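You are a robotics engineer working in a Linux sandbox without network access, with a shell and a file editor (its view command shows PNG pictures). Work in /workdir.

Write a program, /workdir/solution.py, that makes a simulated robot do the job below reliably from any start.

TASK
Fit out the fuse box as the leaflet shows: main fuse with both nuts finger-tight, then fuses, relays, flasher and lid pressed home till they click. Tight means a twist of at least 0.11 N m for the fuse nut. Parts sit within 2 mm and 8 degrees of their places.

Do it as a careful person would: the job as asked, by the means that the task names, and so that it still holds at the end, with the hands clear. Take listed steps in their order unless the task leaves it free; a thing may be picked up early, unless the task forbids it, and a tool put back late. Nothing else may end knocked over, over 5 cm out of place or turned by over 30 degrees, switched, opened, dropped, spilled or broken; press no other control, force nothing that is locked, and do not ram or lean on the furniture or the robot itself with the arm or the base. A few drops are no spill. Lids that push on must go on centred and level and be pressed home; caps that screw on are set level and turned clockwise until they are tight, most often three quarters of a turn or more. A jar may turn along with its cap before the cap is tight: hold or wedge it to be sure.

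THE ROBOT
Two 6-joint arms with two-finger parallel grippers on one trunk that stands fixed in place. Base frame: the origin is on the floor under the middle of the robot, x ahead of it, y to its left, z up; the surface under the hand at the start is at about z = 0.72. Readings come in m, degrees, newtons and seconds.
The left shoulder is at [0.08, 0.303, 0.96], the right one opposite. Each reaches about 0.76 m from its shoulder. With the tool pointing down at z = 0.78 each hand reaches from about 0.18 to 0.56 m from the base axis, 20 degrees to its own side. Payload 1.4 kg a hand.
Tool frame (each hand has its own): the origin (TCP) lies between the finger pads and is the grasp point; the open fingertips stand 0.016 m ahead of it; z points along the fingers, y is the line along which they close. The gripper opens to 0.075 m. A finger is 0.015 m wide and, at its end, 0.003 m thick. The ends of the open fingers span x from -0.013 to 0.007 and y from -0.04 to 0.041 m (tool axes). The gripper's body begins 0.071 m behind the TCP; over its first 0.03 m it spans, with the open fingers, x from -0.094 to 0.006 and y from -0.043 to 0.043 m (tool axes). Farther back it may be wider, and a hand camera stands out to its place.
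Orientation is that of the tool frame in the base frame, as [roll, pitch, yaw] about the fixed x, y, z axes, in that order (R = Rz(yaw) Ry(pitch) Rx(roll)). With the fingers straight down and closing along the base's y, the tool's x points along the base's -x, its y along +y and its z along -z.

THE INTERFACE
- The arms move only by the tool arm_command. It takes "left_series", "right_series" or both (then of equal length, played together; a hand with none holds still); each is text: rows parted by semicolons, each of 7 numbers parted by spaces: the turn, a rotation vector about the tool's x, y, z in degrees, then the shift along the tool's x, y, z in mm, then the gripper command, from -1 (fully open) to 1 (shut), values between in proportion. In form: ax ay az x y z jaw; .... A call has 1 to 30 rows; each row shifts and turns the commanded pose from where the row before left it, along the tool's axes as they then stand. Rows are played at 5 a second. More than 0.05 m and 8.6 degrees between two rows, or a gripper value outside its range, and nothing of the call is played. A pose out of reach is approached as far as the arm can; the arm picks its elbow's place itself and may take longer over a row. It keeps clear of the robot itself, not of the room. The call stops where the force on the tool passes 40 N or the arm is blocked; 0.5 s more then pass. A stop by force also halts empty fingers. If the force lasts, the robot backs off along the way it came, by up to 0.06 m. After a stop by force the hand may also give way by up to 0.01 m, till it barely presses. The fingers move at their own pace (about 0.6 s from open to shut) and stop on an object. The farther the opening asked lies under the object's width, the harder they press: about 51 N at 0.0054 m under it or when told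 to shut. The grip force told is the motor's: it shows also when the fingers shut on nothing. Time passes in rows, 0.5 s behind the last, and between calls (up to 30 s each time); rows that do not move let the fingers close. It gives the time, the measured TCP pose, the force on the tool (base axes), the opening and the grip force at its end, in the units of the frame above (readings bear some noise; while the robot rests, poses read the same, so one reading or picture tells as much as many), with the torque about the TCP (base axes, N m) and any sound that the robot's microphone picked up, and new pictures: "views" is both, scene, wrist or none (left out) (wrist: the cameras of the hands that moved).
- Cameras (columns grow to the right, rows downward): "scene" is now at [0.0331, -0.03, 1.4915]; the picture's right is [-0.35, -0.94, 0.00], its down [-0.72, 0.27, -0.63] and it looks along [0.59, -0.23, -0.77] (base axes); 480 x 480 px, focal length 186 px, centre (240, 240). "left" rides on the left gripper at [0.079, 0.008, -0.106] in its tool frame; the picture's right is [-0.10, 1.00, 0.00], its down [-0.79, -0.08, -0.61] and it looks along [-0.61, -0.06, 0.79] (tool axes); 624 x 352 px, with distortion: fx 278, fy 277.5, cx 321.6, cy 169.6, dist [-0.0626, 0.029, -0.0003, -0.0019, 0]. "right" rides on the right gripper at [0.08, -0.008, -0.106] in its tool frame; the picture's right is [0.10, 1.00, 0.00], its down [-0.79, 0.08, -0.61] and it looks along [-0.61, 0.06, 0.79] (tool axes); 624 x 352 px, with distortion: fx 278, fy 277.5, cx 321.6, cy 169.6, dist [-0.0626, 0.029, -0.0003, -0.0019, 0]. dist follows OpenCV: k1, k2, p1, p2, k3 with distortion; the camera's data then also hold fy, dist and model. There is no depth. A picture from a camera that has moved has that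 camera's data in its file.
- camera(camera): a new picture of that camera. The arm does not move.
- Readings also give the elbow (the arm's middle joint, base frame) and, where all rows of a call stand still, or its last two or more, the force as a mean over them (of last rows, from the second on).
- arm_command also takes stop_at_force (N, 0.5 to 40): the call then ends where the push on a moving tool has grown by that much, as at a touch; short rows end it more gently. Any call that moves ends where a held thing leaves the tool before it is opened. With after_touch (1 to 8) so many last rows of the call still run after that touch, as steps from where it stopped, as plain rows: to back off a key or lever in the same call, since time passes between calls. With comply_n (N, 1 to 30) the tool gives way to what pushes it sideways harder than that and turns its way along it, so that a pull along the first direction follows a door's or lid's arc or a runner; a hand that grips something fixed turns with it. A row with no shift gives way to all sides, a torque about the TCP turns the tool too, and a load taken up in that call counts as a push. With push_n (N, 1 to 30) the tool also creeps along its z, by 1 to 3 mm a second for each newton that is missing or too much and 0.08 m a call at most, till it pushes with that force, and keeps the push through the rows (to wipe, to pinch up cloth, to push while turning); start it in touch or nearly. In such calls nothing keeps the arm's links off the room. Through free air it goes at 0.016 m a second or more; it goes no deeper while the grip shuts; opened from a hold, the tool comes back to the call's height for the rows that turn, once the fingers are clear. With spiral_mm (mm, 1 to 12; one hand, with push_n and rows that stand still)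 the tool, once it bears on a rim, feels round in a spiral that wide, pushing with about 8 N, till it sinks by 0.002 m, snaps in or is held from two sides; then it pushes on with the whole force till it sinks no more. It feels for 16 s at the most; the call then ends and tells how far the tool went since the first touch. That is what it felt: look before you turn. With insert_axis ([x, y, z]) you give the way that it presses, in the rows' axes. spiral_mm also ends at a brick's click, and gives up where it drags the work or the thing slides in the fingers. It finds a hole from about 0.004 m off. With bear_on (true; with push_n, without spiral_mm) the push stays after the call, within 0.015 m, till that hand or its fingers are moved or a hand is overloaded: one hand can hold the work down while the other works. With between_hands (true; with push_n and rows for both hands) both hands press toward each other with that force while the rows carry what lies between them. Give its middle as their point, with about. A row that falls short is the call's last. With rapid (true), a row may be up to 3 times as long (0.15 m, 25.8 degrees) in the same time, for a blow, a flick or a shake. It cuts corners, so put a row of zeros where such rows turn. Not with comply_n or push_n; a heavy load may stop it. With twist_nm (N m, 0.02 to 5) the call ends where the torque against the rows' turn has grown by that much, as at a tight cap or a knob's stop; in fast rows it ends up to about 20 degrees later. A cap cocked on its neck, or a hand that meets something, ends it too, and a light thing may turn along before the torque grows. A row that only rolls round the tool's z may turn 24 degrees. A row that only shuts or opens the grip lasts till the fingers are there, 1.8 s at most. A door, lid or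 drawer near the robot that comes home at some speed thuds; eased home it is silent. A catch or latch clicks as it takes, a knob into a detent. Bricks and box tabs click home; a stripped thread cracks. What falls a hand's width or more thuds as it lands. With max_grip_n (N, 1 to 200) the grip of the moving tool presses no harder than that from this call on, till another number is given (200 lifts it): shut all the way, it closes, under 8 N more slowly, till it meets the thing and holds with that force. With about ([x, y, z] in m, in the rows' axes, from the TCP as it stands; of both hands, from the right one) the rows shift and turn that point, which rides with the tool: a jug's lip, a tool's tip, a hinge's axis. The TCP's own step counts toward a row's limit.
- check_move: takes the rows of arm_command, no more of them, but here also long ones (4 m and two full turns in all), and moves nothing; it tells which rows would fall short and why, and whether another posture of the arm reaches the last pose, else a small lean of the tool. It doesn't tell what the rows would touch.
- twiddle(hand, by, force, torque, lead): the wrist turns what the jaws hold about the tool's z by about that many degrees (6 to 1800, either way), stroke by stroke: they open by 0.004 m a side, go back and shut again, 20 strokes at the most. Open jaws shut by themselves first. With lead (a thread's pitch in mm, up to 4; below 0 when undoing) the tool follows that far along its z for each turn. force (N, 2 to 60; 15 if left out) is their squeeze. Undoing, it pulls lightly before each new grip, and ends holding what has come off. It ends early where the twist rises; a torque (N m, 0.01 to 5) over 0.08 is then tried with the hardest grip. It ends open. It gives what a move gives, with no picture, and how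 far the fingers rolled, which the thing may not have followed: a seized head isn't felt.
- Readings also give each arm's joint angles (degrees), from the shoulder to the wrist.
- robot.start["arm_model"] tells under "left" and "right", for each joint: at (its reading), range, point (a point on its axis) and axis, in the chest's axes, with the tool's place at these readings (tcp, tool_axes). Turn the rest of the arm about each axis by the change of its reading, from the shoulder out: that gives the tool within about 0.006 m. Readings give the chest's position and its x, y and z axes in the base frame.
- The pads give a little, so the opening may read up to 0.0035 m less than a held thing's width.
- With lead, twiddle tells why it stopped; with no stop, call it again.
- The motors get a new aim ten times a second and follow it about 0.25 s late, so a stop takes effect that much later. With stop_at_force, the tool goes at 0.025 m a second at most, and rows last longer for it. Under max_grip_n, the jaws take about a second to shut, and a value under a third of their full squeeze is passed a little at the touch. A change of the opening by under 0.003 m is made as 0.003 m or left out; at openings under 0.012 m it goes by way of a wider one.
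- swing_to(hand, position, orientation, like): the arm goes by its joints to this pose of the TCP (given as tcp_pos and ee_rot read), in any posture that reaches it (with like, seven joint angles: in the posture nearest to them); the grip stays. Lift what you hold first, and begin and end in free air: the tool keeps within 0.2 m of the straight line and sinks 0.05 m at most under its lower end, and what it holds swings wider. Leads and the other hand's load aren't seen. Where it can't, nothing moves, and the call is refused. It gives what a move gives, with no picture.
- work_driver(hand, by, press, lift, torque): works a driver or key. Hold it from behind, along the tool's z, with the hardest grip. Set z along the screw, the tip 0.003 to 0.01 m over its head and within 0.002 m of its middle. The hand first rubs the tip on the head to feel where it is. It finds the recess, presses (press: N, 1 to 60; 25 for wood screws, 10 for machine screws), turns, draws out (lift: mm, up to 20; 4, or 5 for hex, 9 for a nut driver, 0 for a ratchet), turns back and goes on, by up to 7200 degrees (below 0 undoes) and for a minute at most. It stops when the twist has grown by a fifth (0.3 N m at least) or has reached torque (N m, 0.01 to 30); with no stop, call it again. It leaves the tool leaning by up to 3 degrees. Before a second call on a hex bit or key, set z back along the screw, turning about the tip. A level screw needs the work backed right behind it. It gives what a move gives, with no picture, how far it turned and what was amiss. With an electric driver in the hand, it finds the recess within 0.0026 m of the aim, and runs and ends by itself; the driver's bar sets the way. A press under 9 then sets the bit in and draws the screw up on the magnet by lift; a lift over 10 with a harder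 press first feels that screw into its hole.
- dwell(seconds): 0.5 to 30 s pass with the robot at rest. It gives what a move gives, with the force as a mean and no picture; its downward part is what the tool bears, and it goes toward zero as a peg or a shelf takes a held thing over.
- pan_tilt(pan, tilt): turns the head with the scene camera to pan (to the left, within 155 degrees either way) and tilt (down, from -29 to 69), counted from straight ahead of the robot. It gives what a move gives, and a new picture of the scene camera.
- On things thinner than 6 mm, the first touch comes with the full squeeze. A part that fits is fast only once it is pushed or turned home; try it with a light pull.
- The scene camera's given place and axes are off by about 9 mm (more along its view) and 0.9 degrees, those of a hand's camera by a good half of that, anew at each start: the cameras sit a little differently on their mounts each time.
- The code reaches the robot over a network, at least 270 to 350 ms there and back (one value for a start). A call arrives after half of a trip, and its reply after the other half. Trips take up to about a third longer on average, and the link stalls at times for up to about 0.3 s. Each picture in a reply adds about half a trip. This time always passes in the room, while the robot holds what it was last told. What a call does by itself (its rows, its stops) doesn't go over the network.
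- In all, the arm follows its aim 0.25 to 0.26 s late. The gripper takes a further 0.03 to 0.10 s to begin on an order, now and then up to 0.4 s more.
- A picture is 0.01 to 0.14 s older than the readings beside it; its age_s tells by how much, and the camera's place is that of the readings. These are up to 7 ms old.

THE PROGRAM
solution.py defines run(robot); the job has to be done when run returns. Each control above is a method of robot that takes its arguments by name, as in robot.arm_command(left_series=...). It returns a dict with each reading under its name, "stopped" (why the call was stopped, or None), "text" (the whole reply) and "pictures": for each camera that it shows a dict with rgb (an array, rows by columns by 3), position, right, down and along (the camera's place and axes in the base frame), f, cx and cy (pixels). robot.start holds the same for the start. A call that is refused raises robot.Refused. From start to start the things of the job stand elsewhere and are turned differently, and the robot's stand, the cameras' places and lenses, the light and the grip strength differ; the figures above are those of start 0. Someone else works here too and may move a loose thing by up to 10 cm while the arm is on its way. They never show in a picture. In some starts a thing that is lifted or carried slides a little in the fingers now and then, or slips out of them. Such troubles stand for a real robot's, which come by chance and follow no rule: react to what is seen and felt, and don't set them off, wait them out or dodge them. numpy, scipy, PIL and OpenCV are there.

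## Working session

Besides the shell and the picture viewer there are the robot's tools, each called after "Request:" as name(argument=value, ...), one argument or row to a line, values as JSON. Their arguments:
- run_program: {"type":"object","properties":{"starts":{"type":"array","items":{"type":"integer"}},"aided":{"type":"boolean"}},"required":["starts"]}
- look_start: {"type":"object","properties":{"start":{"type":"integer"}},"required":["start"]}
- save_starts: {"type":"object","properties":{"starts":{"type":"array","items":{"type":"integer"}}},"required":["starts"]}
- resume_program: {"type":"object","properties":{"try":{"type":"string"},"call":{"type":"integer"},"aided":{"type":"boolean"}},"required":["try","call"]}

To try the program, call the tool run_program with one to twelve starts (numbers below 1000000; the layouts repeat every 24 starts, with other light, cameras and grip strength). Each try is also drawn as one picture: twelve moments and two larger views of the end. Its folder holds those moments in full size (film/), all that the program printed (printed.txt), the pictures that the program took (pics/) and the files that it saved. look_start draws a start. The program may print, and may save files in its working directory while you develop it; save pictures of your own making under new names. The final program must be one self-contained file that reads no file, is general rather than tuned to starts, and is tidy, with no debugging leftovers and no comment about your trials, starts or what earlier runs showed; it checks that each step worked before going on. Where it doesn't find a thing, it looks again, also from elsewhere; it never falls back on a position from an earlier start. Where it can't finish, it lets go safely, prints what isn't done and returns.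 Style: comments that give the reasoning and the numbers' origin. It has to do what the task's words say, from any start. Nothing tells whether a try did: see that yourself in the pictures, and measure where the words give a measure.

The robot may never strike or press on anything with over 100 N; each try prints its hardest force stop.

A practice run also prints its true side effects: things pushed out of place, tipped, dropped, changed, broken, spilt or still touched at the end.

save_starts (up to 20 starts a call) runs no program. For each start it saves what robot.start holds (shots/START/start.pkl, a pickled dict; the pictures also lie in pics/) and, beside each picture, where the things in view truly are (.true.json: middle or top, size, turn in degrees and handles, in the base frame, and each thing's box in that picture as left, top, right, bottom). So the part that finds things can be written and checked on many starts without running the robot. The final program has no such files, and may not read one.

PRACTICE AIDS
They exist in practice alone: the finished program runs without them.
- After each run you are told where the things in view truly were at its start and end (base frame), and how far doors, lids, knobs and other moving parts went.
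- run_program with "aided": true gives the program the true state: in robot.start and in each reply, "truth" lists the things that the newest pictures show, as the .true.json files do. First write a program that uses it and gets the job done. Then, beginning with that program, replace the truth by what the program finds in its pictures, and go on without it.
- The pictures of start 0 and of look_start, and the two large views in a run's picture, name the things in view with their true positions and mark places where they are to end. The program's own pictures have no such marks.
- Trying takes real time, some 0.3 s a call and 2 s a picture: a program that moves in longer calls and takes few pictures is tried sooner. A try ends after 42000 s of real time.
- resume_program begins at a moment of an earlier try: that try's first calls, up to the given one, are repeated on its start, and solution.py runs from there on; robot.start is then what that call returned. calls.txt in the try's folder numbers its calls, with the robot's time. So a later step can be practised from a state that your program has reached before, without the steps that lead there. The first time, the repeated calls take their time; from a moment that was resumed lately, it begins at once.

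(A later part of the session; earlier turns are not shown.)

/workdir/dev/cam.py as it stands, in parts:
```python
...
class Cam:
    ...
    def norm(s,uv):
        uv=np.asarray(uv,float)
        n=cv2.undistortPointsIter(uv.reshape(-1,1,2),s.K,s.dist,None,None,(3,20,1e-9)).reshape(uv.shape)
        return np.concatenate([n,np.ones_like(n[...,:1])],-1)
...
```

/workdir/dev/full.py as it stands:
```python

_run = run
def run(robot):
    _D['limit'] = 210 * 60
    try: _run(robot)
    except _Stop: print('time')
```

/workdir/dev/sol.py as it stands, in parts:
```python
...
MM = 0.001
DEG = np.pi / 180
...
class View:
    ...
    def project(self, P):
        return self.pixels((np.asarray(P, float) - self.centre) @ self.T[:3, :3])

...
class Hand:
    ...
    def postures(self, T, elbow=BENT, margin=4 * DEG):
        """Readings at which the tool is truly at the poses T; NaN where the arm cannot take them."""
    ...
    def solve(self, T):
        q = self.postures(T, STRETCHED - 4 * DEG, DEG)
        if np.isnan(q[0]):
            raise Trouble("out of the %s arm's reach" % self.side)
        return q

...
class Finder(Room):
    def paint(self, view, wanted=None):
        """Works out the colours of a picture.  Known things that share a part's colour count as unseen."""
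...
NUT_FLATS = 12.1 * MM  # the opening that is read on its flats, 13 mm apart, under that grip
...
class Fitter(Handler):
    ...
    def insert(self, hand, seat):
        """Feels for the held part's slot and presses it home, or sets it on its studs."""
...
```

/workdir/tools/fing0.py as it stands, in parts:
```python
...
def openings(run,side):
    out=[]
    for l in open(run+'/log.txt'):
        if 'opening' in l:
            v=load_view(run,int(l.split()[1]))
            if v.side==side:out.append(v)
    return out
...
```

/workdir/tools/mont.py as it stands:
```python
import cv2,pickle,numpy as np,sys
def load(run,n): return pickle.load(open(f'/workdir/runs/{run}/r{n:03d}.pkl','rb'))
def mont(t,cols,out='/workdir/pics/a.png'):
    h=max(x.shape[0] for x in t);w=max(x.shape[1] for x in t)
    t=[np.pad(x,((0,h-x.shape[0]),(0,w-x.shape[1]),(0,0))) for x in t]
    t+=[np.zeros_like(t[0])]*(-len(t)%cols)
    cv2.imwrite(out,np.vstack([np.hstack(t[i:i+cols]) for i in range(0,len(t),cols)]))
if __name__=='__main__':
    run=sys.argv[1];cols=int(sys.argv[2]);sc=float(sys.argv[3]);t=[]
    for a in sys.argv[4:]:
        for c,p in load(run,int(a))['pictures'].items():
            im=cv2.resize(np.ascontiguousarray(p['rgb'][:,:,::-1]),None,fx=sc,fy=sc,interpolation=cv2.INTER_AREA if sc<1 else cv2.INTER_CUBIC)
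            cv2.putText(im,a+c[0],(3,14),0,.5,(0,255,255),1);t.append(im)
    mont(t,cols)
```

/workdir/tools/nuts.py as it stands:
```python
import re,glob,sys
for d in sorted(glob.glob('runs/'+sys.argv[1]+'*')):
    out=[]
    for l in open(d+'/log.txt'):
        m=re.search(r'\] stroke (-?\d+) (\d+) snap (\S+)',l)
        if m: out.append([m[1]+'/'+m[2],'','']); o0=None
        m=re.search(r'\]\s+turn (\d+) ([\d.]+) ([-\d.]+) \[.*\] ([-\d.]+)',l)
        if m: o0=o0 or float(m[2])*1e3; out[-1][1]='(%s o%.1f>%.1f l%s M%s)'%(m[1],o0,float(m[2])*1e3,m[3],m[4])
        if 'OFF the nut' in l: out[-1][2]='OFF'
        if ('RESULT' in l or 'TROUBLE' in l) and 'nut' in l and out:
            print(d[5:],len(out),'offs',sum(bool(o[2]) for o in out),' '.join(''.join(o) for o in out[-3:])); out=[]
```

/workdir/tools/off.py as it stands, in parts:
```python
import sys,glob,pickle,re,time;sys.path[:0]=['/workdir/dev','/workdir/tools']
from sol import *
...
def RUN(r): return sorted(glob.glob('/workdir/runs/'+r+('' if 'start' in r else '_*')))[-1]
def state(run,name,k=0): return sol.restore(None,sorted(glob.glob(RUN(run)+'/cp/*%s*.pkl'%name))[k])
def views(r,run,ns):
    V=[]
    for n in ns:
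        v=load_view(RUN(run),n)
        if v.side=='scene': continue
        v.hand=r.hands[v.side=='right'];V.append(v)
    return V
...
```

```bash
cd /workdir; tools/st 059; python3 tools/nuts.py 059
```

```text
059_start49 calls 2177 sim 4726 |found@253 D !258/82[30 A#5 or block is not where it was] D|gathered@298 P..=mainfus PLP..sxs12=leftnut P..s14=rightnu PoPoPM.5=30Acart PoPoPM.5=40Acart PLPM.5=hornrel PM.5=fanrela PLPM.5=pumprel PM.6=flasher PM.5=10A#1 PM.5=15A#2 PLPM.5=20A#3 PLPM.4=10A#4 PLPM.5=30A#5 PLPM.4=15A#6 PLPM.5=5A#7 P !2027/596[20 A#8 or block is not where it was] PM.5=20A#8 P.9=lid
059_start51 calls 2527 sim 5398 |found@248 |gathered@248 PLP...=mainfus P..s13=leftnut P..s13xsxsxss=rightnu PLPM.5=30Acart PLPM.4=40Acart PM.5=hornrel PLPM.5=fanrela PLPM !1329/386[pump relay may be held wrong way round] LPM !1401/396[right hand missed pump relay] LPM.5=pumprel PM.6=flasher PLPM.5=10A#1 PLPM !1767/482[left hand missed 15 A#2] LPM.5=15A#2 PLPM.4=20A#3 PLPM.5=10A#4 PLPM.5=30A#5 PLPM.5=15A#6 PLPM.5=5A#7 PLPM.5=20A#8 PLP.8=lid
059_start69 calls 2289 sim 4946 |found@250 |gathered@250 P...=mainfus PLP..s13=leftnut PLP..s13=rightnu PLPM.4=30Acart PLPM.5=40Acart PLPM.5=hornrel PLPM.5=fanrela PLPM.5=pumprel PLPM.6=flasher PLPM.5=10A#1 PLPM.5=15A#2 PLPM.5=20A#3 P !1720/471[10 A#4 or block is not where it was] PLPM.5=10A#4 PLPM.4=30A#5 PLPM.5=15A#6 PLPM.4=5A#7 PM.4=20A#8 PLP.9=lid
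059_start72 calls 2600 sim 5401 |found@246 DDDDPLDD|gathered@449 P...=mainfus P..s14x=leftnut PLP..s13=rightnu PLPM.4=30Acart PLPM.5=40Acart PLPM.5=hornrel PLPM.6=fanrela PLPM.5=pumprel PL !1514/411[right arm was stopped: stopped in row 6 (right hand): held t] P !1547/418[right arm was stopped: stopped in row 7 (right hand): held t] PLPM !1618/429[out of right arm's reach] LPM.5=flasher PLPM.5=10A#1 PLPM.5=15A#2 PLPM.4=20A#3 PLPM.4=10A#4 PM.5=30A#5 PLPM.5=15A#6 PLPM.5=5A#7 PLPM.4=20A#8 PLP !2532/673[right arm was stopped: stopped in row 6 (right hand): held t] P.8=lid
059_start74 calls 2819 sim 5901 |found@248 DPL|gathered@316 PLP..=mainfus P..s20xssxs30 !1279/381[left nut does not tighten]  !1286/381[left nut does not tighten]  !1293/381[left nut does not tighten]  !1300/381[left nut does not tighten]  !1307/381[left nut does not tighten] PLP..s13xs=rightnu PM.4=30Acart PLPM.5=40Acart PM.5=hornrel PM.5=fanrela PM.5=pumprel PLPM.6=flasher PM.5=10A#1 PM.4=15A#2 PM.5=20A#3 P !2349/692[10 A#4 or block is not where it was] PLPM.4=10A#4 PM.5=30A#5 PLPM.5=15A#6 PM.4=5A#7 PM.5=20A#8  !2791/838[left nut does not tighten]  !2798/838[left nut does not tighten]  !2805/838[left nut does not tighten]  !2812/838[left nut does not tighten]  !2819/838[left nut does not tighten]
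059_start82 calls 2487 sim 5290 |found@252 |gathered@252 PLP..=mainfus P..s17=leftnut PLP..s13=rightnu PLPM.5=30Acart PoPLPM !1072/320[40 A cartridge may be held wrong way round] LPM.5=40Acart PLPM.5=hornrel PLPM.5=fanrela PM.5=pumprel PM.5=flasher PM.5=10A#1 PM.41=15A#2 PLPM.5=20A#3 PLPM.6=10A#4 PLPM.5=30A#5 PM.5=15A#6 PLPM.5=5A#7 PLPM.4=20A#8 P.9=lid
059_start84 calls 3182 sim 6306 |found@249 DDDD|gathered@398 PLP...=mainfus P.8s35=leftnut PLP..s24=rightnu PLPM !1633/587[30 A cartridge may be held wrong way round] LPM.4=30Acart PLPM.5=40Acart PM.8=hornrel PLPM.8=fanrela PLPM.5=pumprel PLPM.11 !2332/830[flasher did not click] LPM.4=flasher PLPM.4=10A#1 PLPM.5=15A#2 PM.6=20A#3 PM.4=10A#4 PM.5=30A#5 PLPM.4=15A#6 PM.4=5A#7 PM.5=20A#8 PLP.9=lid
059_start95 calls 4054 sim 8838 |found@528 DP !597/184[fingers missed 20 A#8] D|gathered@805 P..=mainfus PLP..s14=leftnut PLP..s13xsxsxsxsxs=rightnu PLPM.4=30Acart PLPM.5=40Acart PM.5=hornrel PLPM.5=fanrela PLPM.5=pumprel PLPM.6=flasher PLPM.5=10A#1 PM.5=15A#2 PLPM.4=20A#3 PLPLPM.5=10A#4 PLPM.5=30A#5 PLPM.4=15A#6 P !2714/825[5 A#7 or block is not where it was]  !2977/910[5 A#7 was not found]  !3245/995[20 A#8 was not found] PL !3792/1165[5 A#7 was not found]  !4054/1249[20 A#8 was not found]
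059_start49 13 offs 1 1625/180(125 o12.2>12.2 l0.28 M0.06) 1805/175(125 o12.2>12.2 l0.24 M0.04) 1985/175(165 o12.2>12.5 l2.01 M0.4)
059_start49 14 offs 0 1985/180(175 o12.2>12.2 l1.25 M0.1) 2165/50(5 o12.2>12.2 l2.12 M0.21) 2175/40(5 o12.8>12.8 l2.28 M0.25)
059_start51 13 offs 0 1800/180(125 o12.2>12.2 l0.53 M0.01) 1980/175(175 o12.2>12.2 l1.08 M0.12) 2165/50(5 o13.4>13.4 l1.95 M0.18)
059_start51 17 offs 3 2250/145(45 o13.8>12.8 l0.93 M0.17)OFF 2280/115(15 o12.2>12.5 l1.82 M0.19) 2300/25(15 o13.4>13.8 l1.19 M0.1)
059_start69 13 offs 0 1805/175(125 o12.2>12.2 l0.42 M0.02) 1985/170(165 o12.2>12.2 l1.00 M0.13) 2165/50(5 o13.7>13.7 l1.71 M0.16)
059_start69 13 offs 0 1810/170(125 o12.2>12.2 l0.28 M0.01) 1990/170(165 o12.2>12.2 l0.96 M0.13) 2170/40(15 o13.3>13.7 l1.05 M0.12)
059_start72 14 offs 1 1995/165(165 o12.0>12.0 l0.20 M-0.01) 2165/50(15 o12.2>12.4 l2.47 M0.24) 2185/155(5 o13.0>13.0 l1.19 M0.24)OFF
059_start72 13 offs 0 1820/170(125 o12.0>12.0 l0.22 M0.04) 2000/170(165 o12.0>12.0 l0.92 M0.01) 2180/170(15 o12.8>13.2 l1.87 M0.16)
059_start74 52 offs 2 3845/50(45 o13.8>12.2 l1.70 M0.2) 3905/50(45 o13.8>12.2 l1.60 M0.19) 3965/50(45 o13.8>12.2 l1.56 M0.22)
059_start74 14 offs 1 1975/180(175 o11.8>12.2 l0.73 M0.09) 2165/50OFF 2155/120(25 o12.2>13.1 l1.75 M0.19)
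059_start82 17 offs 0 1925/160(155 o12.1>12.1 l0.49 M0.06) 2100/60(55 o13.2>12.1 l0.48 M-0.03) 2170/50(25 o12.1>12.8 l1.99 M0.17)
059_start82 13 offs 0 1805/170(125 o12.1>12.1 l0.27 M0.02) 1985/170(165 o12.1>12.1 l0.73 M0.06) 2165/50(25 o13.0>13.9 l1.16 M0.06)
059_start84 35 offs 0 2155/20(15 o12.0>12.0 l0.38 M-0.02) 2190/25(15 o12.5>12.5 l1.78 M0.29) 2205/20(5 o13.0>13.0 l1.66 M0.18)
059_start84 24 offs 0 2115/40(35 o12.0>12.0 l0.39 M0.06) 2175/40(25 o12.0>12.3 l1.71 M0.26) 2200/20(5 o12.5>12.5 l1.81 M0.26)
059_start95 14 offs 0 2000/170(165 o12.2>12.2 l1.51 M0.1) 2170/45(5 o12.6>12.6 l1.92 M0.16) 2180/35(5 o13.3>13.3 l1.74 M0.16)
059_start95 18 offs 5 2185/170(45 o13.9>12.2 l1.42 M0.21)OFF 2235/30OFF 2235/30(5 o13.3>13.3 l2.03 M0.19)
```

```bash
cd /workdir && tools/ed dev/full.py <<'E'
sub('s9', """        least, lag, clockwise = hand.opening, 0.0, np.sign(hand.solve(path[-1])[5] - hand.q[5])
""", """        openings, lag, clockwise = [hand.opening], 0.0, np.sign(hand.solve(path[-1])[5] - hand.q[5])
""", """            least, lag = min(least, hand.opening), (postures[-1][5] - hand.q[5]) * clockwise
            prised = hand.opening > min(least, NUT_FLATS) + 0.6 * MM
            if not prised:
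                part.turned = turned + (k + len(postures) - 1) * 5 * DEG
""", """            openings.append(hand.opening)
            lag, on_flats = (postures[-1][5] - hand.q[5]) * clockwise, min(NUT_FLATS, *openings) + 0.6 * MM
            if hand.opening < on_flats:        # under load the pads give by two poses
                part.turned = turned + (k + len(postures) - 1 - 2 * (lag > 1.15 * DEG)) * 5 * DEG
""", """            if lag > (0.7 if hand.opening > least + 0.6 * MM else 1.6) * DEG:
                return path[:k + step], False, 1 + prised
        part.turned = turned + (len(path) - 1) * 5 * DEG
""", """            if lag > (0.7 if hand.opening > min(openings) + 0.6 * MM else 1.6) * DEG:
                return path[:k + step], False, 1 + (max(openings) > on_flats)
        if hand.opening > on_flats:        # it has turned along by its corners
            part.turned = turned + (len(path) - 1) * 5 * DEG
""", "held = sure * low + held * (part.turned < before + 45 * DEG)", "held = sure * low + held * (part.turned < before + 45 * DEG or before > 7 * 2 * np.pi)")
E
tools/l 059_start95 95 830 ' box |settled|cand|faces|held|cal ' 150 | grep -v "FOUND [^2]\|FOUND 20 A#3" | head -70
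```

```text
[175 58 391] print green 0.060 0.060
[175 58 391] print pink 0.060 0.060
[237 78 543] print neutral [0.05 0.01 -0 0 ]
[237 78 543] print flasher 67.5 0.59929585
[237 78 543] print green 0.026 0.060
[237 78 543] print pink 0.060 0.002
[319 105 724] print neutral [0.09 0 0 -0 ]
[319 105 724] print green 0.060 0.060
[319 105 724] print pink 0.060 0.060
[384 126 881] print neutral [0.05 0.01 -0 0 ]
[384 126 881] print flasher 67.5 0.59268886
[384 126 881] print neutral [0.29 -0.06 -0.07 -0.02]
[384 126 881] print green 0.004 0.140
[384 126 881] print pink 0.060 0.004
[466 153 1060] print green 0.187 0.060
[466 153 1060] print pink 0.060 0.060
[528 173 1219] print neutral [0.05 0.02 -0 0 ]
[528 173 1219] print neutral [0.26 -0.03 -0.06 -0.03]
[528 173 1219] print flasher 61.5 0.4774497
[528 173 1219] print green 0.127 0.091
[528 173 1219] print pink 0.060 0.003
[528 173 1219] FOUND 20 A#8
[528 173 1219] checkpoint found
[528 173 1219] DRAG right nut right [-34.64 -20 0 ] [23.58 62.65 61.42 54.38 120.81 97.08] [30.24 30.24] [532.89 -157.05 732.58]
[532 174 1258] locate right nut 0.00 shown 0.21 False [-0.74 5.61 -0.83] [0 -0 -0.27]
[538 174 1270] dragged [0.6 -0.3 -0.1]
[560 182 1315] MOVED [-10.77 3.32 -1.17]
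[560 182 1315] PICK 20 A#8 right [0 1 -0] [1 0 0] 15 -12 0.0036 0.0251
[564 183 1353] locate 20 A#8 0.04 shown 0.16 True [-1.77 4.91 -0.72] [-0 -0 9.68]
[567 184 1358] locate 20 A#8 0.00 shown 0.06 False [0.66 4.3 -0.53] [-0 -0 -7.64]
[596 184 1405] shut right 0.0 0.0191
[597 184 1406] TROUBLE the fingers missed the 20 A#8 
[597 184 1406] checkpoint trouble
[699 216 1606] print green 0.060 0.060
[699 216 1606] print pink 0.060 0.060
[765 237 1774] print neutral [0.06 0.01 -0 0 ]
[765 237 1774] print neutral [0.17 -0.06 -0.05 0 ]
[765 237 1774] print flasher -67.5 0.5993017
[765 237 1774] print green 0.008 0.147
[765 237 1774] print pink 0.031 0.002
[765 237 1774] DRAG 40 A cartridge right [-55 0 0] [3.37 73.21 58.04 3.04 75.07 -90.96] [45.99 45.99] [721.82 -256.8 725.95]
[770 238 1811] locate 40 A cartridge 0.97 shown 1.00 True [-0.63 0.36 0.01] [0.12 -0.05 0.31]
[770 238 1811] print green 0.060 0.019
[788 238 1840] dragged [-1.3 -0.2 1.6]
[798 242 1860] print green 0.060 0.060
[805 244 1881] print green 0.002 0.137
[805 244 1881] MOVED [-53.44 -0.05 0.11]
[805 244 1881] checkpoint gathered
[805 244 1881] PICK main fuse right [0 0 1] [-1 0 0] 0 0 0.0120 0.0340
[809 245 1894] locate main fuse 0.82 shown 1.00 True [0.41 -0.24 0.01] [0.12 -0.2 -0.24]
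[812 246 1898] locate main fuse 0.82 shown 1.00 True [0.03 1.22 0.07] [-0.06 -0.06 0.05]
[819 246 1911] shut right 0.017 0.0180
[825 248 1923] checkpoint above main fuse
```

```bash
cd /workdir && cat src/s6_find.py | grep -v '#DBG$'
```

```text
# ---------------------------------------------------------------- finding the parts

# Large parts first, so that their pins do not pass for small ones; those that look alike compete.
SEARCH_ORDER = (("lid",), ("main", "relay", "flasher"), ("cartridge",), ("blade",), ("nut",))


def local_peaks(values, radius, least):
    """The rows and columns of the local maxima, highest first."""
    top = cv2.dilate(values, np.ones((2 * radius + 1,) * 2))
    places = np.argwhere((values == top) & (values > least))
    return places[np.argsort(-values[tuple(places.T)])]


def is_black(T, views):
    """Whether the top of a relay-sized thing is black (0.6 of the bench's brightness or less) or grey (0.9 or more)."""
    top = T[:3, 3] + grid(*[np.arange(-8, 9, 2) * MM] * 2, 12 * MM)
    return bool(np.median([view.colour(view.project(top), "shade") for view in views]) < -0.14)


def gleam(kind, T, views):
    """How much a thing looks like bare steel, from 0 to 1: in places as bright as the bench, in others half as bright."""
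    spots = apply(T, 0.9 * kind.shape.skin[kind.colour][0])[None]
    dull, bright = np.mean([np.percentile(view.colour(view.project(spots), "shade"), (5, 85)) for view in views], 0)
    return np.clip([(bright + 0.17) / 0.12, 0.4 + (bright - dull) / 0.6], 0, 1).prod()


def hollow(T, views):
    """Whether the top of a nut shows its hole, which is at least a quarter darker than the metal round it."""
    rim = prism(5.3, 4, 5, None, 12).corners[None, 1::2]
    metal, hole = [np.mean([view.colour(view.project(apply(T, rim * (size, size, 1))), "shade") for view in views]) for size in (1, 0.3)]
    return metal - hole > 0.07


class Finder(Room):
    def paint(self, view, wanted=None):
        """Works out the colours of a picture.  Known things that share a part's colour count as unseen."""
        def clear_of(T, *bodies):
            return view.outside([apply(T, fill(cuboid(body.corners.min(0), body.corners.max(0)), 0.05)) for body in bodies], 1)

        lid = self.parts[-1]
        view.free = view.free * clear_of(np.eye(4), PLATE) * (1 - clear_of(self.box, BENCH))
        if self.leaflet is not None:
            view.free = view.free * clear_of(self.leaflet, brick((-4, -225, 0), (60, 225, 330), None))
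        case, block = clear_of(self.box, CASE, LEDGE, *BOLTS, *POSTS), clear_of(self.block, BLOCK)
        bench = 1 - clear_of(self.box, brick((-280, -500, -29), (190, 300, -28), None))
        classify(view, bench * view.free * case * block > 0, clear_of(self.box, FLANGES) == 0)
        haze = 1 if lid.T is None or lid is wanted else clear_of(lid.T, lid.kind.shape.solids[1])
        for colour, seen in ("dark", case * block), ("neutral", case * haze), ("black", case), ("warm", block):
            view.colours[colour][seen == 0] = 128

    def level(self, points):
        """Height of whatever lies under the points, loose things aside."""
        height = np.full(np.shape(points)[:-1], self.bench)
        for body in FLANGES, *BOLTS, CASE, BLOCK:
            flat = apply(inv(self.block if body is BLOCK else self.box), points)[..., :2]
            low, high = body.corners.min(0), body.corners.max(0)
            height[((flat > low[:2]) & (flat < high[:2])).all(-1)] = self.box[2, 3] + high[2]
        return height

    def rested(self, kind, T):
        """The poses T, raised or lowered until the part bears on what is under it."""
        points = kind.shape.edges[0, ::3] @ T[:, :3, :3].transpose(0, 2, 1)
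        heights = (self.level(T[:, None, :3, 3] + 0.85 * points) - points[..., 2]).max(1)
        return poses(np.c_[T[:, :2, 3], heights], T[:, :3, :3])

    def unhidden(self, view, point, without=()):
        """A mask of the pixels in which no known thing stands between the camera and `point`."""
        bodies = []
        for S, half in self.solids([self.parts[-1], *without]):        # the lid is clear
            here, eye = apply(inv(S), [point, view.centre])
            k = (np.abs(here) - half).argmax()        # the face that parts the body from the point
            if 0 < abs(here[k]) - half[k] < 0.08 and eye[k] * np.sign(here[k]) < half[k] and half.max() < 0.15:
                bodies.append(apply(S, fill(cuboid(-half, half), 0.05)))
        return view.outside(bodies, 1)

    def showing(self, views, point, size, count=3):
        """The views that show a thing of this size at `point` best: whole, near and steep."""
        spots, ranked, clear = cuboid((-size, -size, 0), (size, size, size / 2))[None], [], []
        for view in views:
            ray, share = view.centre - point, view.sample(view.project(point + 1.3 * spots), view.free).mean()
            if ray @ view.T[:3, 2] < 0 and share > 0.6:
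                ranked.append((ray @ ray / ray[2] / share ** 4, view))
        for rank, view in sorted(ranked, key=lambda item: item[0])[:2 * count]:
            mask = self.unhidden(view, point)
            share = view.sample(view.project(point + 0.6 * spots), mask).mean()
            if share > 0.3:
                clear.append((rank / share ** 4, view, mask))
        clear.sort(key=lambda item: item[0])
        return [view.masked(mask) for rank, view, mask in clear[:count] if rank < 2.5 * clear[0][0]]

    def find_leaflet(self, views):
        """The leaflet's foot is a long white strip."""
        for view in views:
            self.paint(view)
        cell = 2 * MM
        xs, ys = np.arange(0.1, 0.34, cell), np.arange(-0.4, 0.5, cell)
        paper = evidence(views, apply(self.box, grid(xs, ys, -BOX_HEIGHT)), "neutral")

        def draw(yaw):
            x, y, _ = np.moveaxis(apply(turn(z=-yaw), grid(np.arange(-30, 31) * cell, np.arange(-125, 126) * cell)), -1, 0)
            return np.where((x > 0) & (np.abs(y) < 0.21), 1, -1).astype(np.float32) * (np.abs(x) < 0.016) * (np.abs(y) < 0.245)

        _, yaw, row, column = best_matches(paper, draw, np.arange(-10, 10.1, 0.5) * DEG)[0]
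        self.leaflet = self.box @ shift(xs[row], ys[column], -BOX_HEIGHT) @ turn(z=yaw) @ LEAFLET_LEAN

    def block_astray(self, view):
        """Whether a painted view shows wood where the block should not be."""
        around = apply(self.block, grid(*[np.arange(-0.22, 0.22, 4 * MM)] * 2, BLOCK.corners[:, 2].max()))
        wood = evidence([view.masked(view.outside([apply(self.block, fill(BLOCK.corners, 0.05))]))], around, "wood")
        return (cv2.erode(wood, np.ones((3, 3))) > 0.3).sum() > 8        # more than any brown part makes

    def find_block(self):
        """The block is loose, so it may have been moved."""
        views = self.pictures([(apply(self.block, (0, y, 0)), -UP) for y in (-0.06, 0.06)], 0.28)
        for view in views:
            self.paint(view)
        cell = 2 * MM
        xs, ys = np.arange(-0.3, 0.3, cell), np.arange(-0.56, 0.0, cell)
        wood = evidence(views, apply(self.box, grid(xs, ys, BLOCK.corners[:, 2].max())), "wood")

        def draw(yaw):
            beyond = (np.abs(apply(turn(z=-yaw), grid(*[np.arange(-78, 79) * cell] * 2))) - BLOCK.corners.max(0))[..., :2].max(-1)
            return (-np.sign(beyond) * (beyond < 0.015)).astype(np.float32)

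        _, yaw, row, column = best_matches(wood, draw, np.arange(-90, 90, 2) * DEG)[0]
        T = self.box @ shift(xs[row], ys[column]) @ turn(z=yaw)
        self.block = fit_edges(Shape([BLOCK], False), T, views, np.array([3, 3, 0.1, 0.1, 0.1, 2]) * U6)[0]

    def fit_resting(self, kind, up, point, views):
        """The pose near `point` at which a part that lies with `up` upward best explains the views."""
        score = functools.partial(agreement, kind.shape, views=views)
        x, y, yaw = combinations(point[0] + np.array([-3, 3]) * MM, point[1] + np.array([-3, 3]) * MM, np.arange(0, 360, 15) * DEG)
        T = kind.resting(up, x, y, yaw, self.level(point))
        if kind.name == "flasher":        # it may have rolled
            T = np.concatenate([T @ turn(z=roll * DEG) for roll in (0, 45, 90, 135)])
        T = evolve(score, T, np.array([2, 2, 0, 0, 0, 8]) * U6)
        around = self.level(point + cuboid((-1, -1, 0), (1, 1, 0)) * kind.shape.high.max() * 1.3)
        level = self.sharpen(kind, T, views, [2, 2, 0.1, 0.1, 0.1, 8])
        if kind.name == "lid" or np.ptp(around) < 1 * MM:
            return level
        T = evolve(score, T[None], np.array([3, 3, 0, 14, 14, 8]) * U6, 7, mend=functools.partial(self.rested, kind))
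        score, T = self.sharpen(kind, T, views, [2, 2, 0.7, 5, 5, 8])
        T[2, 3] += max(0, self.bench - apply(T, kind.body.corners)[:, 2].min())
        return (score, T) if score > level[0] - 0.03 else level

    def sharpen(self, kind, T, views, spread):
        """Draws the pose onto the edges; returns how well it then fits, and the pose."""
        sharp, _ = fit_edges(kind.shape, T, views, spread * U6, reach=6 if kind.name == "lid" else 3)
        before, after = overlap(kind.shape, T, views), overlap(kind.shape, sharp, views)
        return (after, sharp) if after > before - 0.12 else (before, T)

    def candidates(self, kind, views, ground):
        """Scores, poses and views of the likeliest parts of a kind that lie on the points `ground`."""
        points = ground + (0, 0, kind.resting(kind.ups[0], 0, 0, 0.0, 0)[2, 3] + 1 * MM)
        plane = evidence(views, points, kind.colour)
        if kind.name == "lid":        # its dark handle lies in the middle of a haze
            plane = np.minimum(plane, 3 * cv2.blur(evidence(views, points, "haze"), (45, 45)))
        width = np.prod(kind.half) ** (1 / 3) / np.linalg.norm(points[1, 0] - points[0, 0])
        blobs = cv2.GaussianBlur(plane.clip(0), (0, 0), 0.6 * width) - cv2.GaussianBlur(plane.clip(0), (0, 0), 1.5 * width)
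        peaks = [point for point in points[tuple(local_peaks(blobs, int(1.5 * width), 0.08).T)] if not self.occupied(point)]
        options, upset = [], any(part.upset for part in self.parts if part.kind is kind and part.T is None)
        for point in peaks[:9 if kind.colour in ("neutral", "dark") else 5]:
            seen = self.showing(views, point, kind.half.max())
            if seen:
                fits = [self.fit_resting(kind, kind.ups[0], point, seen)]
                odd = 0.2 < fits[0][0] < 0.6 and kind.colour not in ("neutral", "dark")
                if odd or upset and not (kind.name == "nut" and hollow(fits[0][1], seen)):
                    ups = kind.ups[1:-1 if kind.name == "blade" and point[2] < self.bench + 0.015 else None]        # it stands only in a slot
                    fits += [(score - 0.1, T) for up in ups for score, T in [self.fit_resting(kind, up, point, seen)]]
                score, T = max(fits, key=lambda fit: fit[0] * crispness(kind.shape, fit[1], seen) ** 2)
                options.append((score * gleam(kind, T, seen) if kind.name == "nut" else score, T, seen))
        return [option for option in options if self.possible(kind, option[1])]

    def possible(self, kind, T):
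        """Black things may pass for the lid's handle, but then the lid would be inside a fixture."""
        points = apply(shift(z=6 * MM) @ T, kind.shape.edges[0]).astype(np.float32)
        return kind.name != "lid" or clearances(np.eye(4)[None], points, 0 * points[:, 0], self.solids(self.parts))[0] > -5 * MM

    def occupied(self, point):
        bodies = [bounds(body, part.T) for part in self.parts if part.T is not None for body in part.kind.shape.solids]
        return any(np.all(np.abs(apply(inv(S), point)) < half + 3 * MM) for S, half in bodies + [bounds(post, self.box) for post in POSTS])

    def detect(self, views, least):
        """Places those parts that are missing and that the views show with a score over `least`."""
        for view in views:
            self.paint(view)
        ground = apply(self.box, grid(np.arange(-0.32, 0.32, 2 * MM), np.arange(-0.56, 0.52, 2 * MM)))
        ground[..., 2] = self.level(ground)
        for names in SEARCH_ORDER:
            missing = [part for part in self.parts if part.T is None and part.kind.name in names]
            options = [(*option, kind) for kind in dict.fromkeys(part.kind for part in missing) for option in self.candidates(kind, views, ground)]
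            for score, T, seen, kind in sorted(options, key=lambda option: -option[0]):
                black = is_black(T, seen) != (kind.name == "flasher" and T[2, 2] < -0.5)        # the flasher's foot is black
                part = next((part for part in missing if part.T is None and part.kind is kind and part.black in (None, black)), None)
                if part is not None and score > least and not self.occupied(T[:3, 3]):
                    part.T, part.ends = read_print(kind, T, views, self.bodies(self.parts[-1:])), [LETTERING] * 2
            if missing and "lid" in names:
                for view in views:
                    self.paint(view)

    def survey(self, step=0.0):
        """Views of the whole bench around the box; `step` shifts them."""
        places = [(x, y) for x in (-0.22, -0.11, 0.0, 0.1, 0.19) for y in (0.27, 0.1, -0.07, -0.24, -0.41)] + [(-0.08, 0.44), (0.1, 0.44)]
        return self.pictures([(apply(self.box, (x - step / 2, y + step, -BOX_HEIGHT)), -UP) for x, y in places], 0.26)

    def close_looks(self, parts):
        """Near views of parts; of those with print on their head, from both ends."""
        return self.pictures([(part.T[:3, 3], unit(-UP + side * part.T[:3, 2] * (1, 1, 0))) for part in parts
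                              if part.kind.name != "lid" for side in ((0.8, -0.8) if part.kind.name in PRINTED else (0,))], 0.17)

    def confirm(self, views):
        """Takes near views of all that might be a missing part, and places those that hold up."""
        for view in views:
            self.paint(view)
        if any(map(self.block_astray, views)):
            self.find_block()
        for _ in range(2):
            missing = [part for part in self.parts if part.T is None]
            self.detect(views, 0.15)
            guessed = [part for part in missing if part.T is not None]
            if guessed:
                views += self.close_looks(guessed)
                for part in guessed:
                    part.T = None
                self.detect(views, 0.33)
            if not guessed or all(part.T is not None for part in missing):
                break

    def search(self, wanted, near=None):
        """Finds the wanted parts: first around the point `near`, then all over the bench."""
        if near is not None:
            spots = near * (1, 1, 0) + self.bench * UP + np.array([(-0.05, 0, 0), (0.05, 0.04, 0), (0.05, -0.04, 0)])
            self.confirm(self.pictures([(spot, -UP) for spot in spots], 0.24))
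        for step in (0.0, 0.08, -0.05):
            if any(part.T is None for part in wanted):
                views = self.survey(step)
                if self.leaflet is None:
                    self.find_leaflet(views)
                for part in self.parts:        # one may have been moved, or taken for another
                    part.upset |= part.T is None and step != 0
                    part.T = part.T if part.fitted else None
                self.confirm(views)

    def search_again(self, part):
        near, part.T, part.upset = None if part.T is None else part.T[:3, 3], None, True
        self.search([part], near)
        if part.T is None:
            raise Lost("the %s was not found" % part.name)

    def locate(self, part, view, read=True):
        """Corrects a lying part's pose by a near view.  Returns False if that shows it is not there."""
        kind, turning = part.kind, 3 if part.kind.name == "flasher" else 7        # a round thing looks alike from all sides
        self.paint(view, part)
        view = view.masked(self.unhidden(view, part.T[:3, 3], [part]))
        shown = view.sample(view.project(apply(part.T, kind.opaque.edges[:1])), view.free).mean()
        T = evolve(functools.partial(agreement, kind.shape, views=[view]), part.T[None], np.array([2.5, 2.5, 0.5, 0, 0, turning]) * U6)
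        score, T = self.sharpen(kind, T, [view], [2, 2, 0.7, 0.5, 0.5, turning])
        T = slide(T, part.T, view, np.array([2, 2, 0.7]))
        better = crispness(kind.shape, T, [view]) > 0.9 * crispness(kind.shape, part.T, [view])
        if better and score > (0.25 if shown > 0.8 else 0.45):
            part.T = read_print(kind, T, [view], self.bodies([part, self.parts[-1]]), part.ends) if read else T
        return score > 0.25 or shown < 0.6

    def trace_held(self, kind, T, views, sideways, depth):
        """The pose of a held part as the last view has it.  It is sought within 6 mm along the tool's x, and
        `sideways` mm along its y; `depth` tells how likely it is to be off along z, compared with x."""
        view, bare = copy.copy(views[-1]), [copy.copy(view) for view in views]
        fingers = [(Solid(corners / MM, None), hand.tool()) for hand in self.hands for corners in finger_solids(hand.opening + 1.5 * MM)]
        for other in bare:
            other.T, other.free = view.T, view.outside([])
        self.paint(view)
        view = view.masked(view.outside([apply(S, body.corners) for body, S in fingers], 2))
        steps = grid(np.arange(-6, 6.1, 0.25), np.linspace(-sideways, sideways, int(6 * sideways) + 1)).reshape(-1, 3)
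        options = poses(T[:3, 3] + steps @ view.tool[:3, :3].T * MM, T[:3, :3])
        score = match_edges(kind.opaque, T, bare, fingers, options[:, :3, 3] - T[:3, 3]) - 0.08 * np.log(1 + (steps ** 2).sum(1))
        if kind.colour not in ("neutral", "dark"):
            area, right, wrong = coverage(kind.shape, options, [view])[:, 0]
            score += 6 * (right - wrong) / area
        seen = slide(options[score.argmax()], T, view, np.array([1, min(sideways / 3, 1), depth]), view.tool[:3, :3])
        return seen

    def in_hand(self, hand, T):
        """Goes to the pose T, and sees whether the held part has slid.  A picture from a little to the
        side tells its edges from those of the things behind it."""
        aside = T @ poses(cuboid((5, 5, 0), (-5, -5, 0)) * MM, np.eye(3))
        self.travel(hand, hand.solve(aside[np.nan_to_num(hand.postures(aside, STRETCHED)[:, 2]).argmax()]))
        kind, first = hand.load.kind, self.look(hand)
        hand.go(T)
        view = self.look(hand)
        hand.check_load()
        seen = self.trace_held(kind, view.tool @ hand.grip, [first, view], 0.7, 0.6)
        hand.grip = inv(view.tool) @ (read_print(kind, seen, [view]) if kind.name == "flasher" else seen)
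        hand.grip[1, 3] = np.clip(hand.grip[1, 3], -0.7 * MM, 0.7 * MM)        # the fingers centre it

    def box_in(self, view):
        """The box's pose as a picture has it, or else as the last one had it."""
        hand, covers = view.hand, [(part.kind, part.T) for part in self.parts if part.fitted]
        if hand.load is not None:
            covers.append((hand.load.kind, view.tool @ hand.grip))
        box = sight_box(view, self.box, [apply(inv(self.box) @ T, body.corners).clip((-1, -1, 0)) for kind, T in covers
                                         for body in kind.shape.solids[:1 if kind.name == "lid" else None]])     # the lid is clear
        hand.box = hand.box if box is None else box
        return hand.box
```

```bash
cd /workdir && tools/l 059_start95 528 528 'print|faces' 150 | grep "FOUND\|cand" | head -60
```

```text
[528 173 1219] cand dark lid 0.84 [116.54 286.2 23.52] True
[528 173 1219] cand dark lid 0.84 [116.8 286.6 23.11] False
[528 173 1219] cand dark lid 0.21 [-319.26 -104.81 23.63] False
[528 173 1219] cand blue relay 0.87 [89.94 -130.65 -14.33] True
[528 173 1219] cand neutral relay 0.86 [117.76 -27.6 -14.27] True
[528 173 1219] cand neutral main 0.75 [-140.28 154.3 -22.09] True
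[528 173 1219] cand neutral flasher 0.64 [-141.55 156.55 -14.07] False
[528 173 1219] cand neutral relay 0.59 [-197.03 -23 -14.18] True
[528 173 1219] cand neutral main 0.39 [-193.55 -12.91 -22.07] False
[528 173 1219] cand neutral flasher 0.38 [-171.54 -195.28 -14.14] True
[528 173 1219] cand neutral relay 0.34 [-137.53 156.75 -14.07] False
[528 173 1219] cand neutral flasher 0.28 [-197.9 -19.75 -13.74] False
[528 173 1219] cand neutral flasher 0.23 [-267.6 447.97 -14.04] False
[528 173 1219] cand neutral main 0.21 [-119.16 -279.38 -22.56] False
[528 173 1219] cand neutral main 0.21 [116.06 -33.56 -22.12] False
[528 173 1219] cand neutral main 0.19 [-172.38 -189.88 -21.91] False
[528 173 1219] cand blue relay 0.17 [-255.78 -236.77 -14.06] False
[528 173 1219] cand neutral flasher 0.16 [-114.76 -278.88 -14.26] False
[528 173 1219] cand blue relay 0.15 [-166.91 -380.06 -14.03] False
[528 173 1219] cand green cartridge 0.94 [196.09 -250.07 -22.14] True
[528 173 1219] cand pink cartridge 0.63 [-120.02 -280.64 -22.08] True
[528 173 1219] cand green cartridge 0.52 [-110.02 -19.52 -21.14] False
[528 173 1219] cand blue blade 0.92 [-165.07 -374.27 -25.29] True
[528 173 1219] cand red blade 0.90 [174.85 -109.15 -25.66] True
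[528 173 1219] cand green blade 0.88 [-111.84 -20.3 -25.62] True
[528 173 1219] cand yellow blade 0.85 [144.34 -292.77 -25.5 ] True
[528 173 1219] cand blue blade 0.79 [-262.53 -240.52 -25.6 ] True
[528 173 1219] cand red blade 0.50 [-67.1 -307.37 -3.87] True
[528 173 1219] cand neutral nut 0.67 [111.78 125.97 -23.07] True
[528 173 1219] cand neutral nut 0.64 [34.75 -109.56 -15.49] True
[528 173 1219] cand neutral nut 0.45 [-98.21 345.58 -23.06] False
[528 173 1219] cand neutral nut 0.28 [-110.53 -7.41 -23.08] False
[528 173 1219] FOUND main fuse 0.75 [0.3 0.06 0.73] [0 0 1]
[528 173 1219] FOUND left nut 0.67 [0.55 0.09 0.72] [0 0 1]
[528 173 1219] FOUND right nut 0.64 [0.53 -0.16 0.73] [-0.15 0.7 0.7 ]
[528 173 1219] FOUND 30 A cartridge 0.63 [0.42 -0.36 0.73] [1 0 -0]
[528 173 1219] FOUND 40 A cartridge 0.94 [0.72 -0.26 0.73] [1 0 0]
[528 173 1219] FOUND horn relay 0.59 [0.29 -0.13 0.73] [0 -1 0]
[528 173 1219] FOUND fan relay 0.87 [0.59 -0.16 0.73] [0 -1 0]
[528 173 1219] FOUND pump relay 0.86 [0.59 -0.06 0.73] [-0 -1 -0]
[528 173 1219] FOUND flasher 0.38 [0.35 -0.29 0.73] [0.48 -0.88 0 ]
[528 173 1219] FOUND 10 A#1 0.90 [0.67 -0.12 0.72] [0 1 0]
[528 173 1219] FOUND 15 A#2 0.92 [0.4 -0.46 0.72] [0 1 -0]
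[528 173 1219] FOUND 20 A#3 0.85 [0.68 -0.31 0.72] [0 1 -0]
[528 173 1219] FOUND 10 A#4 0.50 [0.48 -0.37 0.74] [0.02 0.05 1 ]
[528 173 1219] FOUND 30 A#5 0.88 [0.37 -0.1 0.72] [-0 1 0]
[528 173 1219] FOUND 15 A#6 0.79 [0.27 -0.35 0.72] [-0 1 -0]
[528 173 1219] FOUND 5 A#7
[528 173 1219] FOUND 20 A#8
[528 173 1219] FOUND lid 0.84 [0.52 0.25 0.77] [-0 -0 1]
```

```bash
cd /workdir && sed -n '1,/^def coverage/p' src/s4v_vision.py; tools/l 059_start95 95 800 'print|faces' 150 | grep "cand warm\|cand tan\|cand yellow\|FOUND 5\|FOUND 20 A#8\|FOUND right nut" | head -50
```

```text
# ---------------------------------------------------------------- finding things in pictures
# Colours are told as logarithms against the bench's own colour, which cancels the light and the
# camera's cast: red over green, green over blue, brightness.

PALETTE = {"red": [(0.94, -0.02, -0.4), (0.6, -0.07, -0.1)], "pink": [(0.37, -0.32, 0.25)],
           "blue": [(-0.67, -0.62, -0.15), (-0.46, -0.63, -0.25), (-0.33, -0.45, 0.1)], "green": [(-0.77, 0.35, -0.25), (-0.5, 0.18, 0.0)],
           "yellow": [(0.08, 0.99, 0.0), (0.04, 0.62, 0.1), (0.08, 0.4, 0.65)], "warm": [(0.12, 0.2, 0.1), (0.3, 0.25, -0.1), (0.1, 0.35, -0.2)],
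           "neutral": [(-0.02, -0.08, -1.3), (-0.07, -0.17, -0.8), (-0.07, -0.17, -0.3), (-0.07, -0.16, 0.2)],
           "bench": [(0.0, 0.0, 0.1), (0.0, 0.0, -0.45)], "flange": [(-0.31, -0.27, -0.6)]}
BRIGHTNESS_WEIGHT = 0.12        # shadows change brightness eight times as much as they change hue
PRINTED = ("relay", "flasher", "cartridge")        # parts whose pose is read from their print
LETTERING = 0.06                # a cartridge's lettering darkens the middle of its head by more than this


def classify(view, bench, flanges):
    """For each colour, a map from 1 (surely not) to 255 (surely so); 128 where nothing is seen.
    The masks tell where the bench and the box's flanges should be.  The light changes from place to place."""
    logs = np.log(cv2.GaussianBlur(view.rgb, (0, 0), 0.6).astype(np.float32) + 8)
    known = bench if bench.sum() > 500 else view.free > 0
    logs -= np.median(logs[known][::7], 0)
    blue = logs[..., 2] - logs[..., 0]        # the clear lid tints what lies behind it
    blue -= np.percentile(blue[known][::7], 30)
    plain = (bench & (np.ptp(logs, axis=2) < 0.2))[::8, ::8, None].astype(np.float32)
    light = cv2.GaussianBlur(logs[::8, ::8] * plain, (0, 0), 6) / (cv2.GaussianBlur(plain, (0, 0), 6)[..., None] + 0.05)
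    logs -= cv2.resize(light, logs.shape[1::-1])
    planes = logs[..., 0] - logs[..., 1], logs[..., 1] - logs[..., 2], logs.mean(2)
    distances = np.sqrt([np.min([(planes[0] - a) ** 2 + (planes[1] - b) ** 2 + (BRIGHTNESS_WEIGHT * (planes[2] - c)) ** 2
                                 for a, b, c in samples], 0) for samples in PALETTE.values()])
    distances[-1] += ~flanges
    best, second = np.partition(distances, 1, axis=0)[:2]
    maps = {"dark": -5 * (planes[2] + 0.3), "shade": planes[2] / 2, "haze": 20 * (blue - 0.07)}
    for name, own in zip(list(PALETTE)[:-2], distances):
        rival = np.where(own == best, second, best)
        maps[name] = 2.5 * (rival - own) / (rival + own)
    maps["wood"] = np.minimum(maps["warm"], 20 * (planes[0] - 0.08))
    maps["black"] = np.minimum(maps["dark"], maps["neutral"])
    burnt = (view.rgb.astype(np.float32) - 244) / 6        # where a picture is burnt out, pink turns white and yellow pale
    pale = np.min([12 * (planes[0] + 0.08), -25 * (planes[1] + 0.07), 15 * (planes[2] - 0.1)], 0)
    maps["pink"] = np.max([maps["pink"], burnt[..., ::2].min(2), pale], 0)
    maps["yellow"] = np.maximum(maps["yellow"], np.minimum(burnt[..., 1], 20 * (planes[1] - 0.04)))
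    view.colours = {name: (128.5 + np.clip(values, -1, 1) * view.free * 127).astype(np.uint8) for name, values in maps.items()}


def evidence(views, points, colour):
    """For a grid of points, how surely they have a colour (-1 to 1); near and steep views count most."""
    total, weights = 0.0, 1.0
    for view in views:
        rays = (points - view.centre).astype(np.float32)
        uv = view.pixels(rays @ view.T[:3, :3].astype(np.float32))
        weight = view.sample(uv, view.free) * (rays @ view.T[:3, 2] > 0) * rays[..., 2] ** 2 / (rays ** 2).sum(-1) ** 2.5
        total, weights = total + weight * view.colour(uv, colour), weights + weight
    return (total / weights).astype(np.float32)


def coverage(shape, T, views):
[175 58 391] cand yellow blade 0.84 [143.79 -291.74 -25.53] True
[175 58 391] cand warm blade 0.17 [-194.16 -40.42 -18.48] True
[237 78 543] cand yellow blade 0.87 [144.14 -291.87 -25.5 ] True
[319 105 724] cand yellow blade 0.93 [144.22 -292.48 -25.52] True
[384 126 881] cand yellow blade 0.87 [143.92 -292.46 -25.41] True
[466 153 1060] cand yellow blade 0.83 [144.6 -292.56 -25.54] True
[528 173 1219] cand yellow blade 0.85 [144.34 -292.77 -25.5 ] True
[528 173 1219] FOUND right nut 0.64 [0.53 -0.16 0.73] [-0.15 0.7 0.7 ]
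[528 173 1219] FOUND 5 A#7
[528 173 1219] FOUND 20 A#8
[548 178 1290] cand yellow blade 0.47 [32.12 -115.68 -20.22] True
[548 178 1290] cand warm blade 0.29 [-47.24 -131.17 -23.8 ] True
[548 178 1290] cand warm blade 0.25 [-161.08 -211.44 -18.52] False
[548 178 1290] cand warm blade 0.19 [90.79 -220.95 -1.09] False
[557 181 1307] cand yellow blade 0.39 [32.12 -115.59 -20.02] True
[557 181 1307] cand warm blade 0.18 [-160.22 -211.88 -18.52] True
[557 181 1307] cand warm blade 0.18 [-160.22 -211.88 -18.52] True
[560 182 1315] FOUND right nut 0.35 [0.52 -0.15 0.73] [-0.28 0.96 -0.04]
[611 187 1430] cand warm blade 0.19 [-161.79 -211.11 -18.52] True
[611 187 1430] cand warm blade 0.19 [91.12 -210.81 -1.37] False
[617 189 1443] cand warm blade 0.54 [-46.93 -130.23 -25.05] True
[699 216 1606] cand yellow blade 0.83 [143.98 -292.25 -25.44] True
[765 237 1774] cand yellow blade 0.84 [144.01 -293.18 -25.38] True
[765 237 1774] FOUND right nut 0.81 [0.3 0.26 0.72] [0 0 1]
```

```bash
cd /workdir && cat > tools/at.py <<'E'
# tools/at.py RUN cp first last x y z colour [n]: crops round a world point in the views that show it, with the colour map
import sys; sys.path.insert(0,'/workdir/tools')
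from off import *
def crops(r,V,P,colour,n=8,size=0.045):
    S=[]
    for v in V:
        uv=v.project(P); d=np.linalg.norm(P-v.centre)
        if (P-v.centre)@v.T[:3,2]>0 and 15<uv[0]<609 and 15<uv[1]<337 and v.free[int(uv[1]),int(uv[0])]: S.append((d,v,uv))
    S.sort(key=lambda s:s[0]); A=[];B=[]
    for d,v,uv in S[:n]:
        r.paint(v); w=278*size/d; z=150/w; M=np.array([[z,0,z*(w/2-uv[0])],[0,z,z*(w/2-uv[1])]])
        a=cv2.warpAffine(np.ascontiguousarray(v.rgb[:,:,::-1]),M,(150,150),flags=cv2.INTER_CUBIC); cv2.putText(a,'%d%s'%(v.n,v.side[0]),(2,12),0,.4,(0,0,255),1)
        A.append(a); B.append(cv2.cvtColor(cv2.warpAffine(v.colours[colour],M,(150,150)),cv2.COLOR_GRAY2BGR))
    while len(A)<n: A.append(np.zeros((150,150,3),np.uint8)); B.append(A[-1])
    return np.vstack([np.hstack(A),np.hstack(B)])
E
cat > /tmp/t.py <<'E'
import sys; sys.path.insert(0,'/workdir/tools')
from at import *
run='059_start95'; r=state(run,'found'); V=views(r,run,range(32,238))
cv2.imwrite('pics/a.png',np.vstack([crops(r,V,np.array([0.46,-0.199,0.722]),'warm'),crops(r,V,np.array([0.534,-0.159,0.729]),'yellow')]))
E
python3 /tmp/t.py
```

```text
(no output)
```

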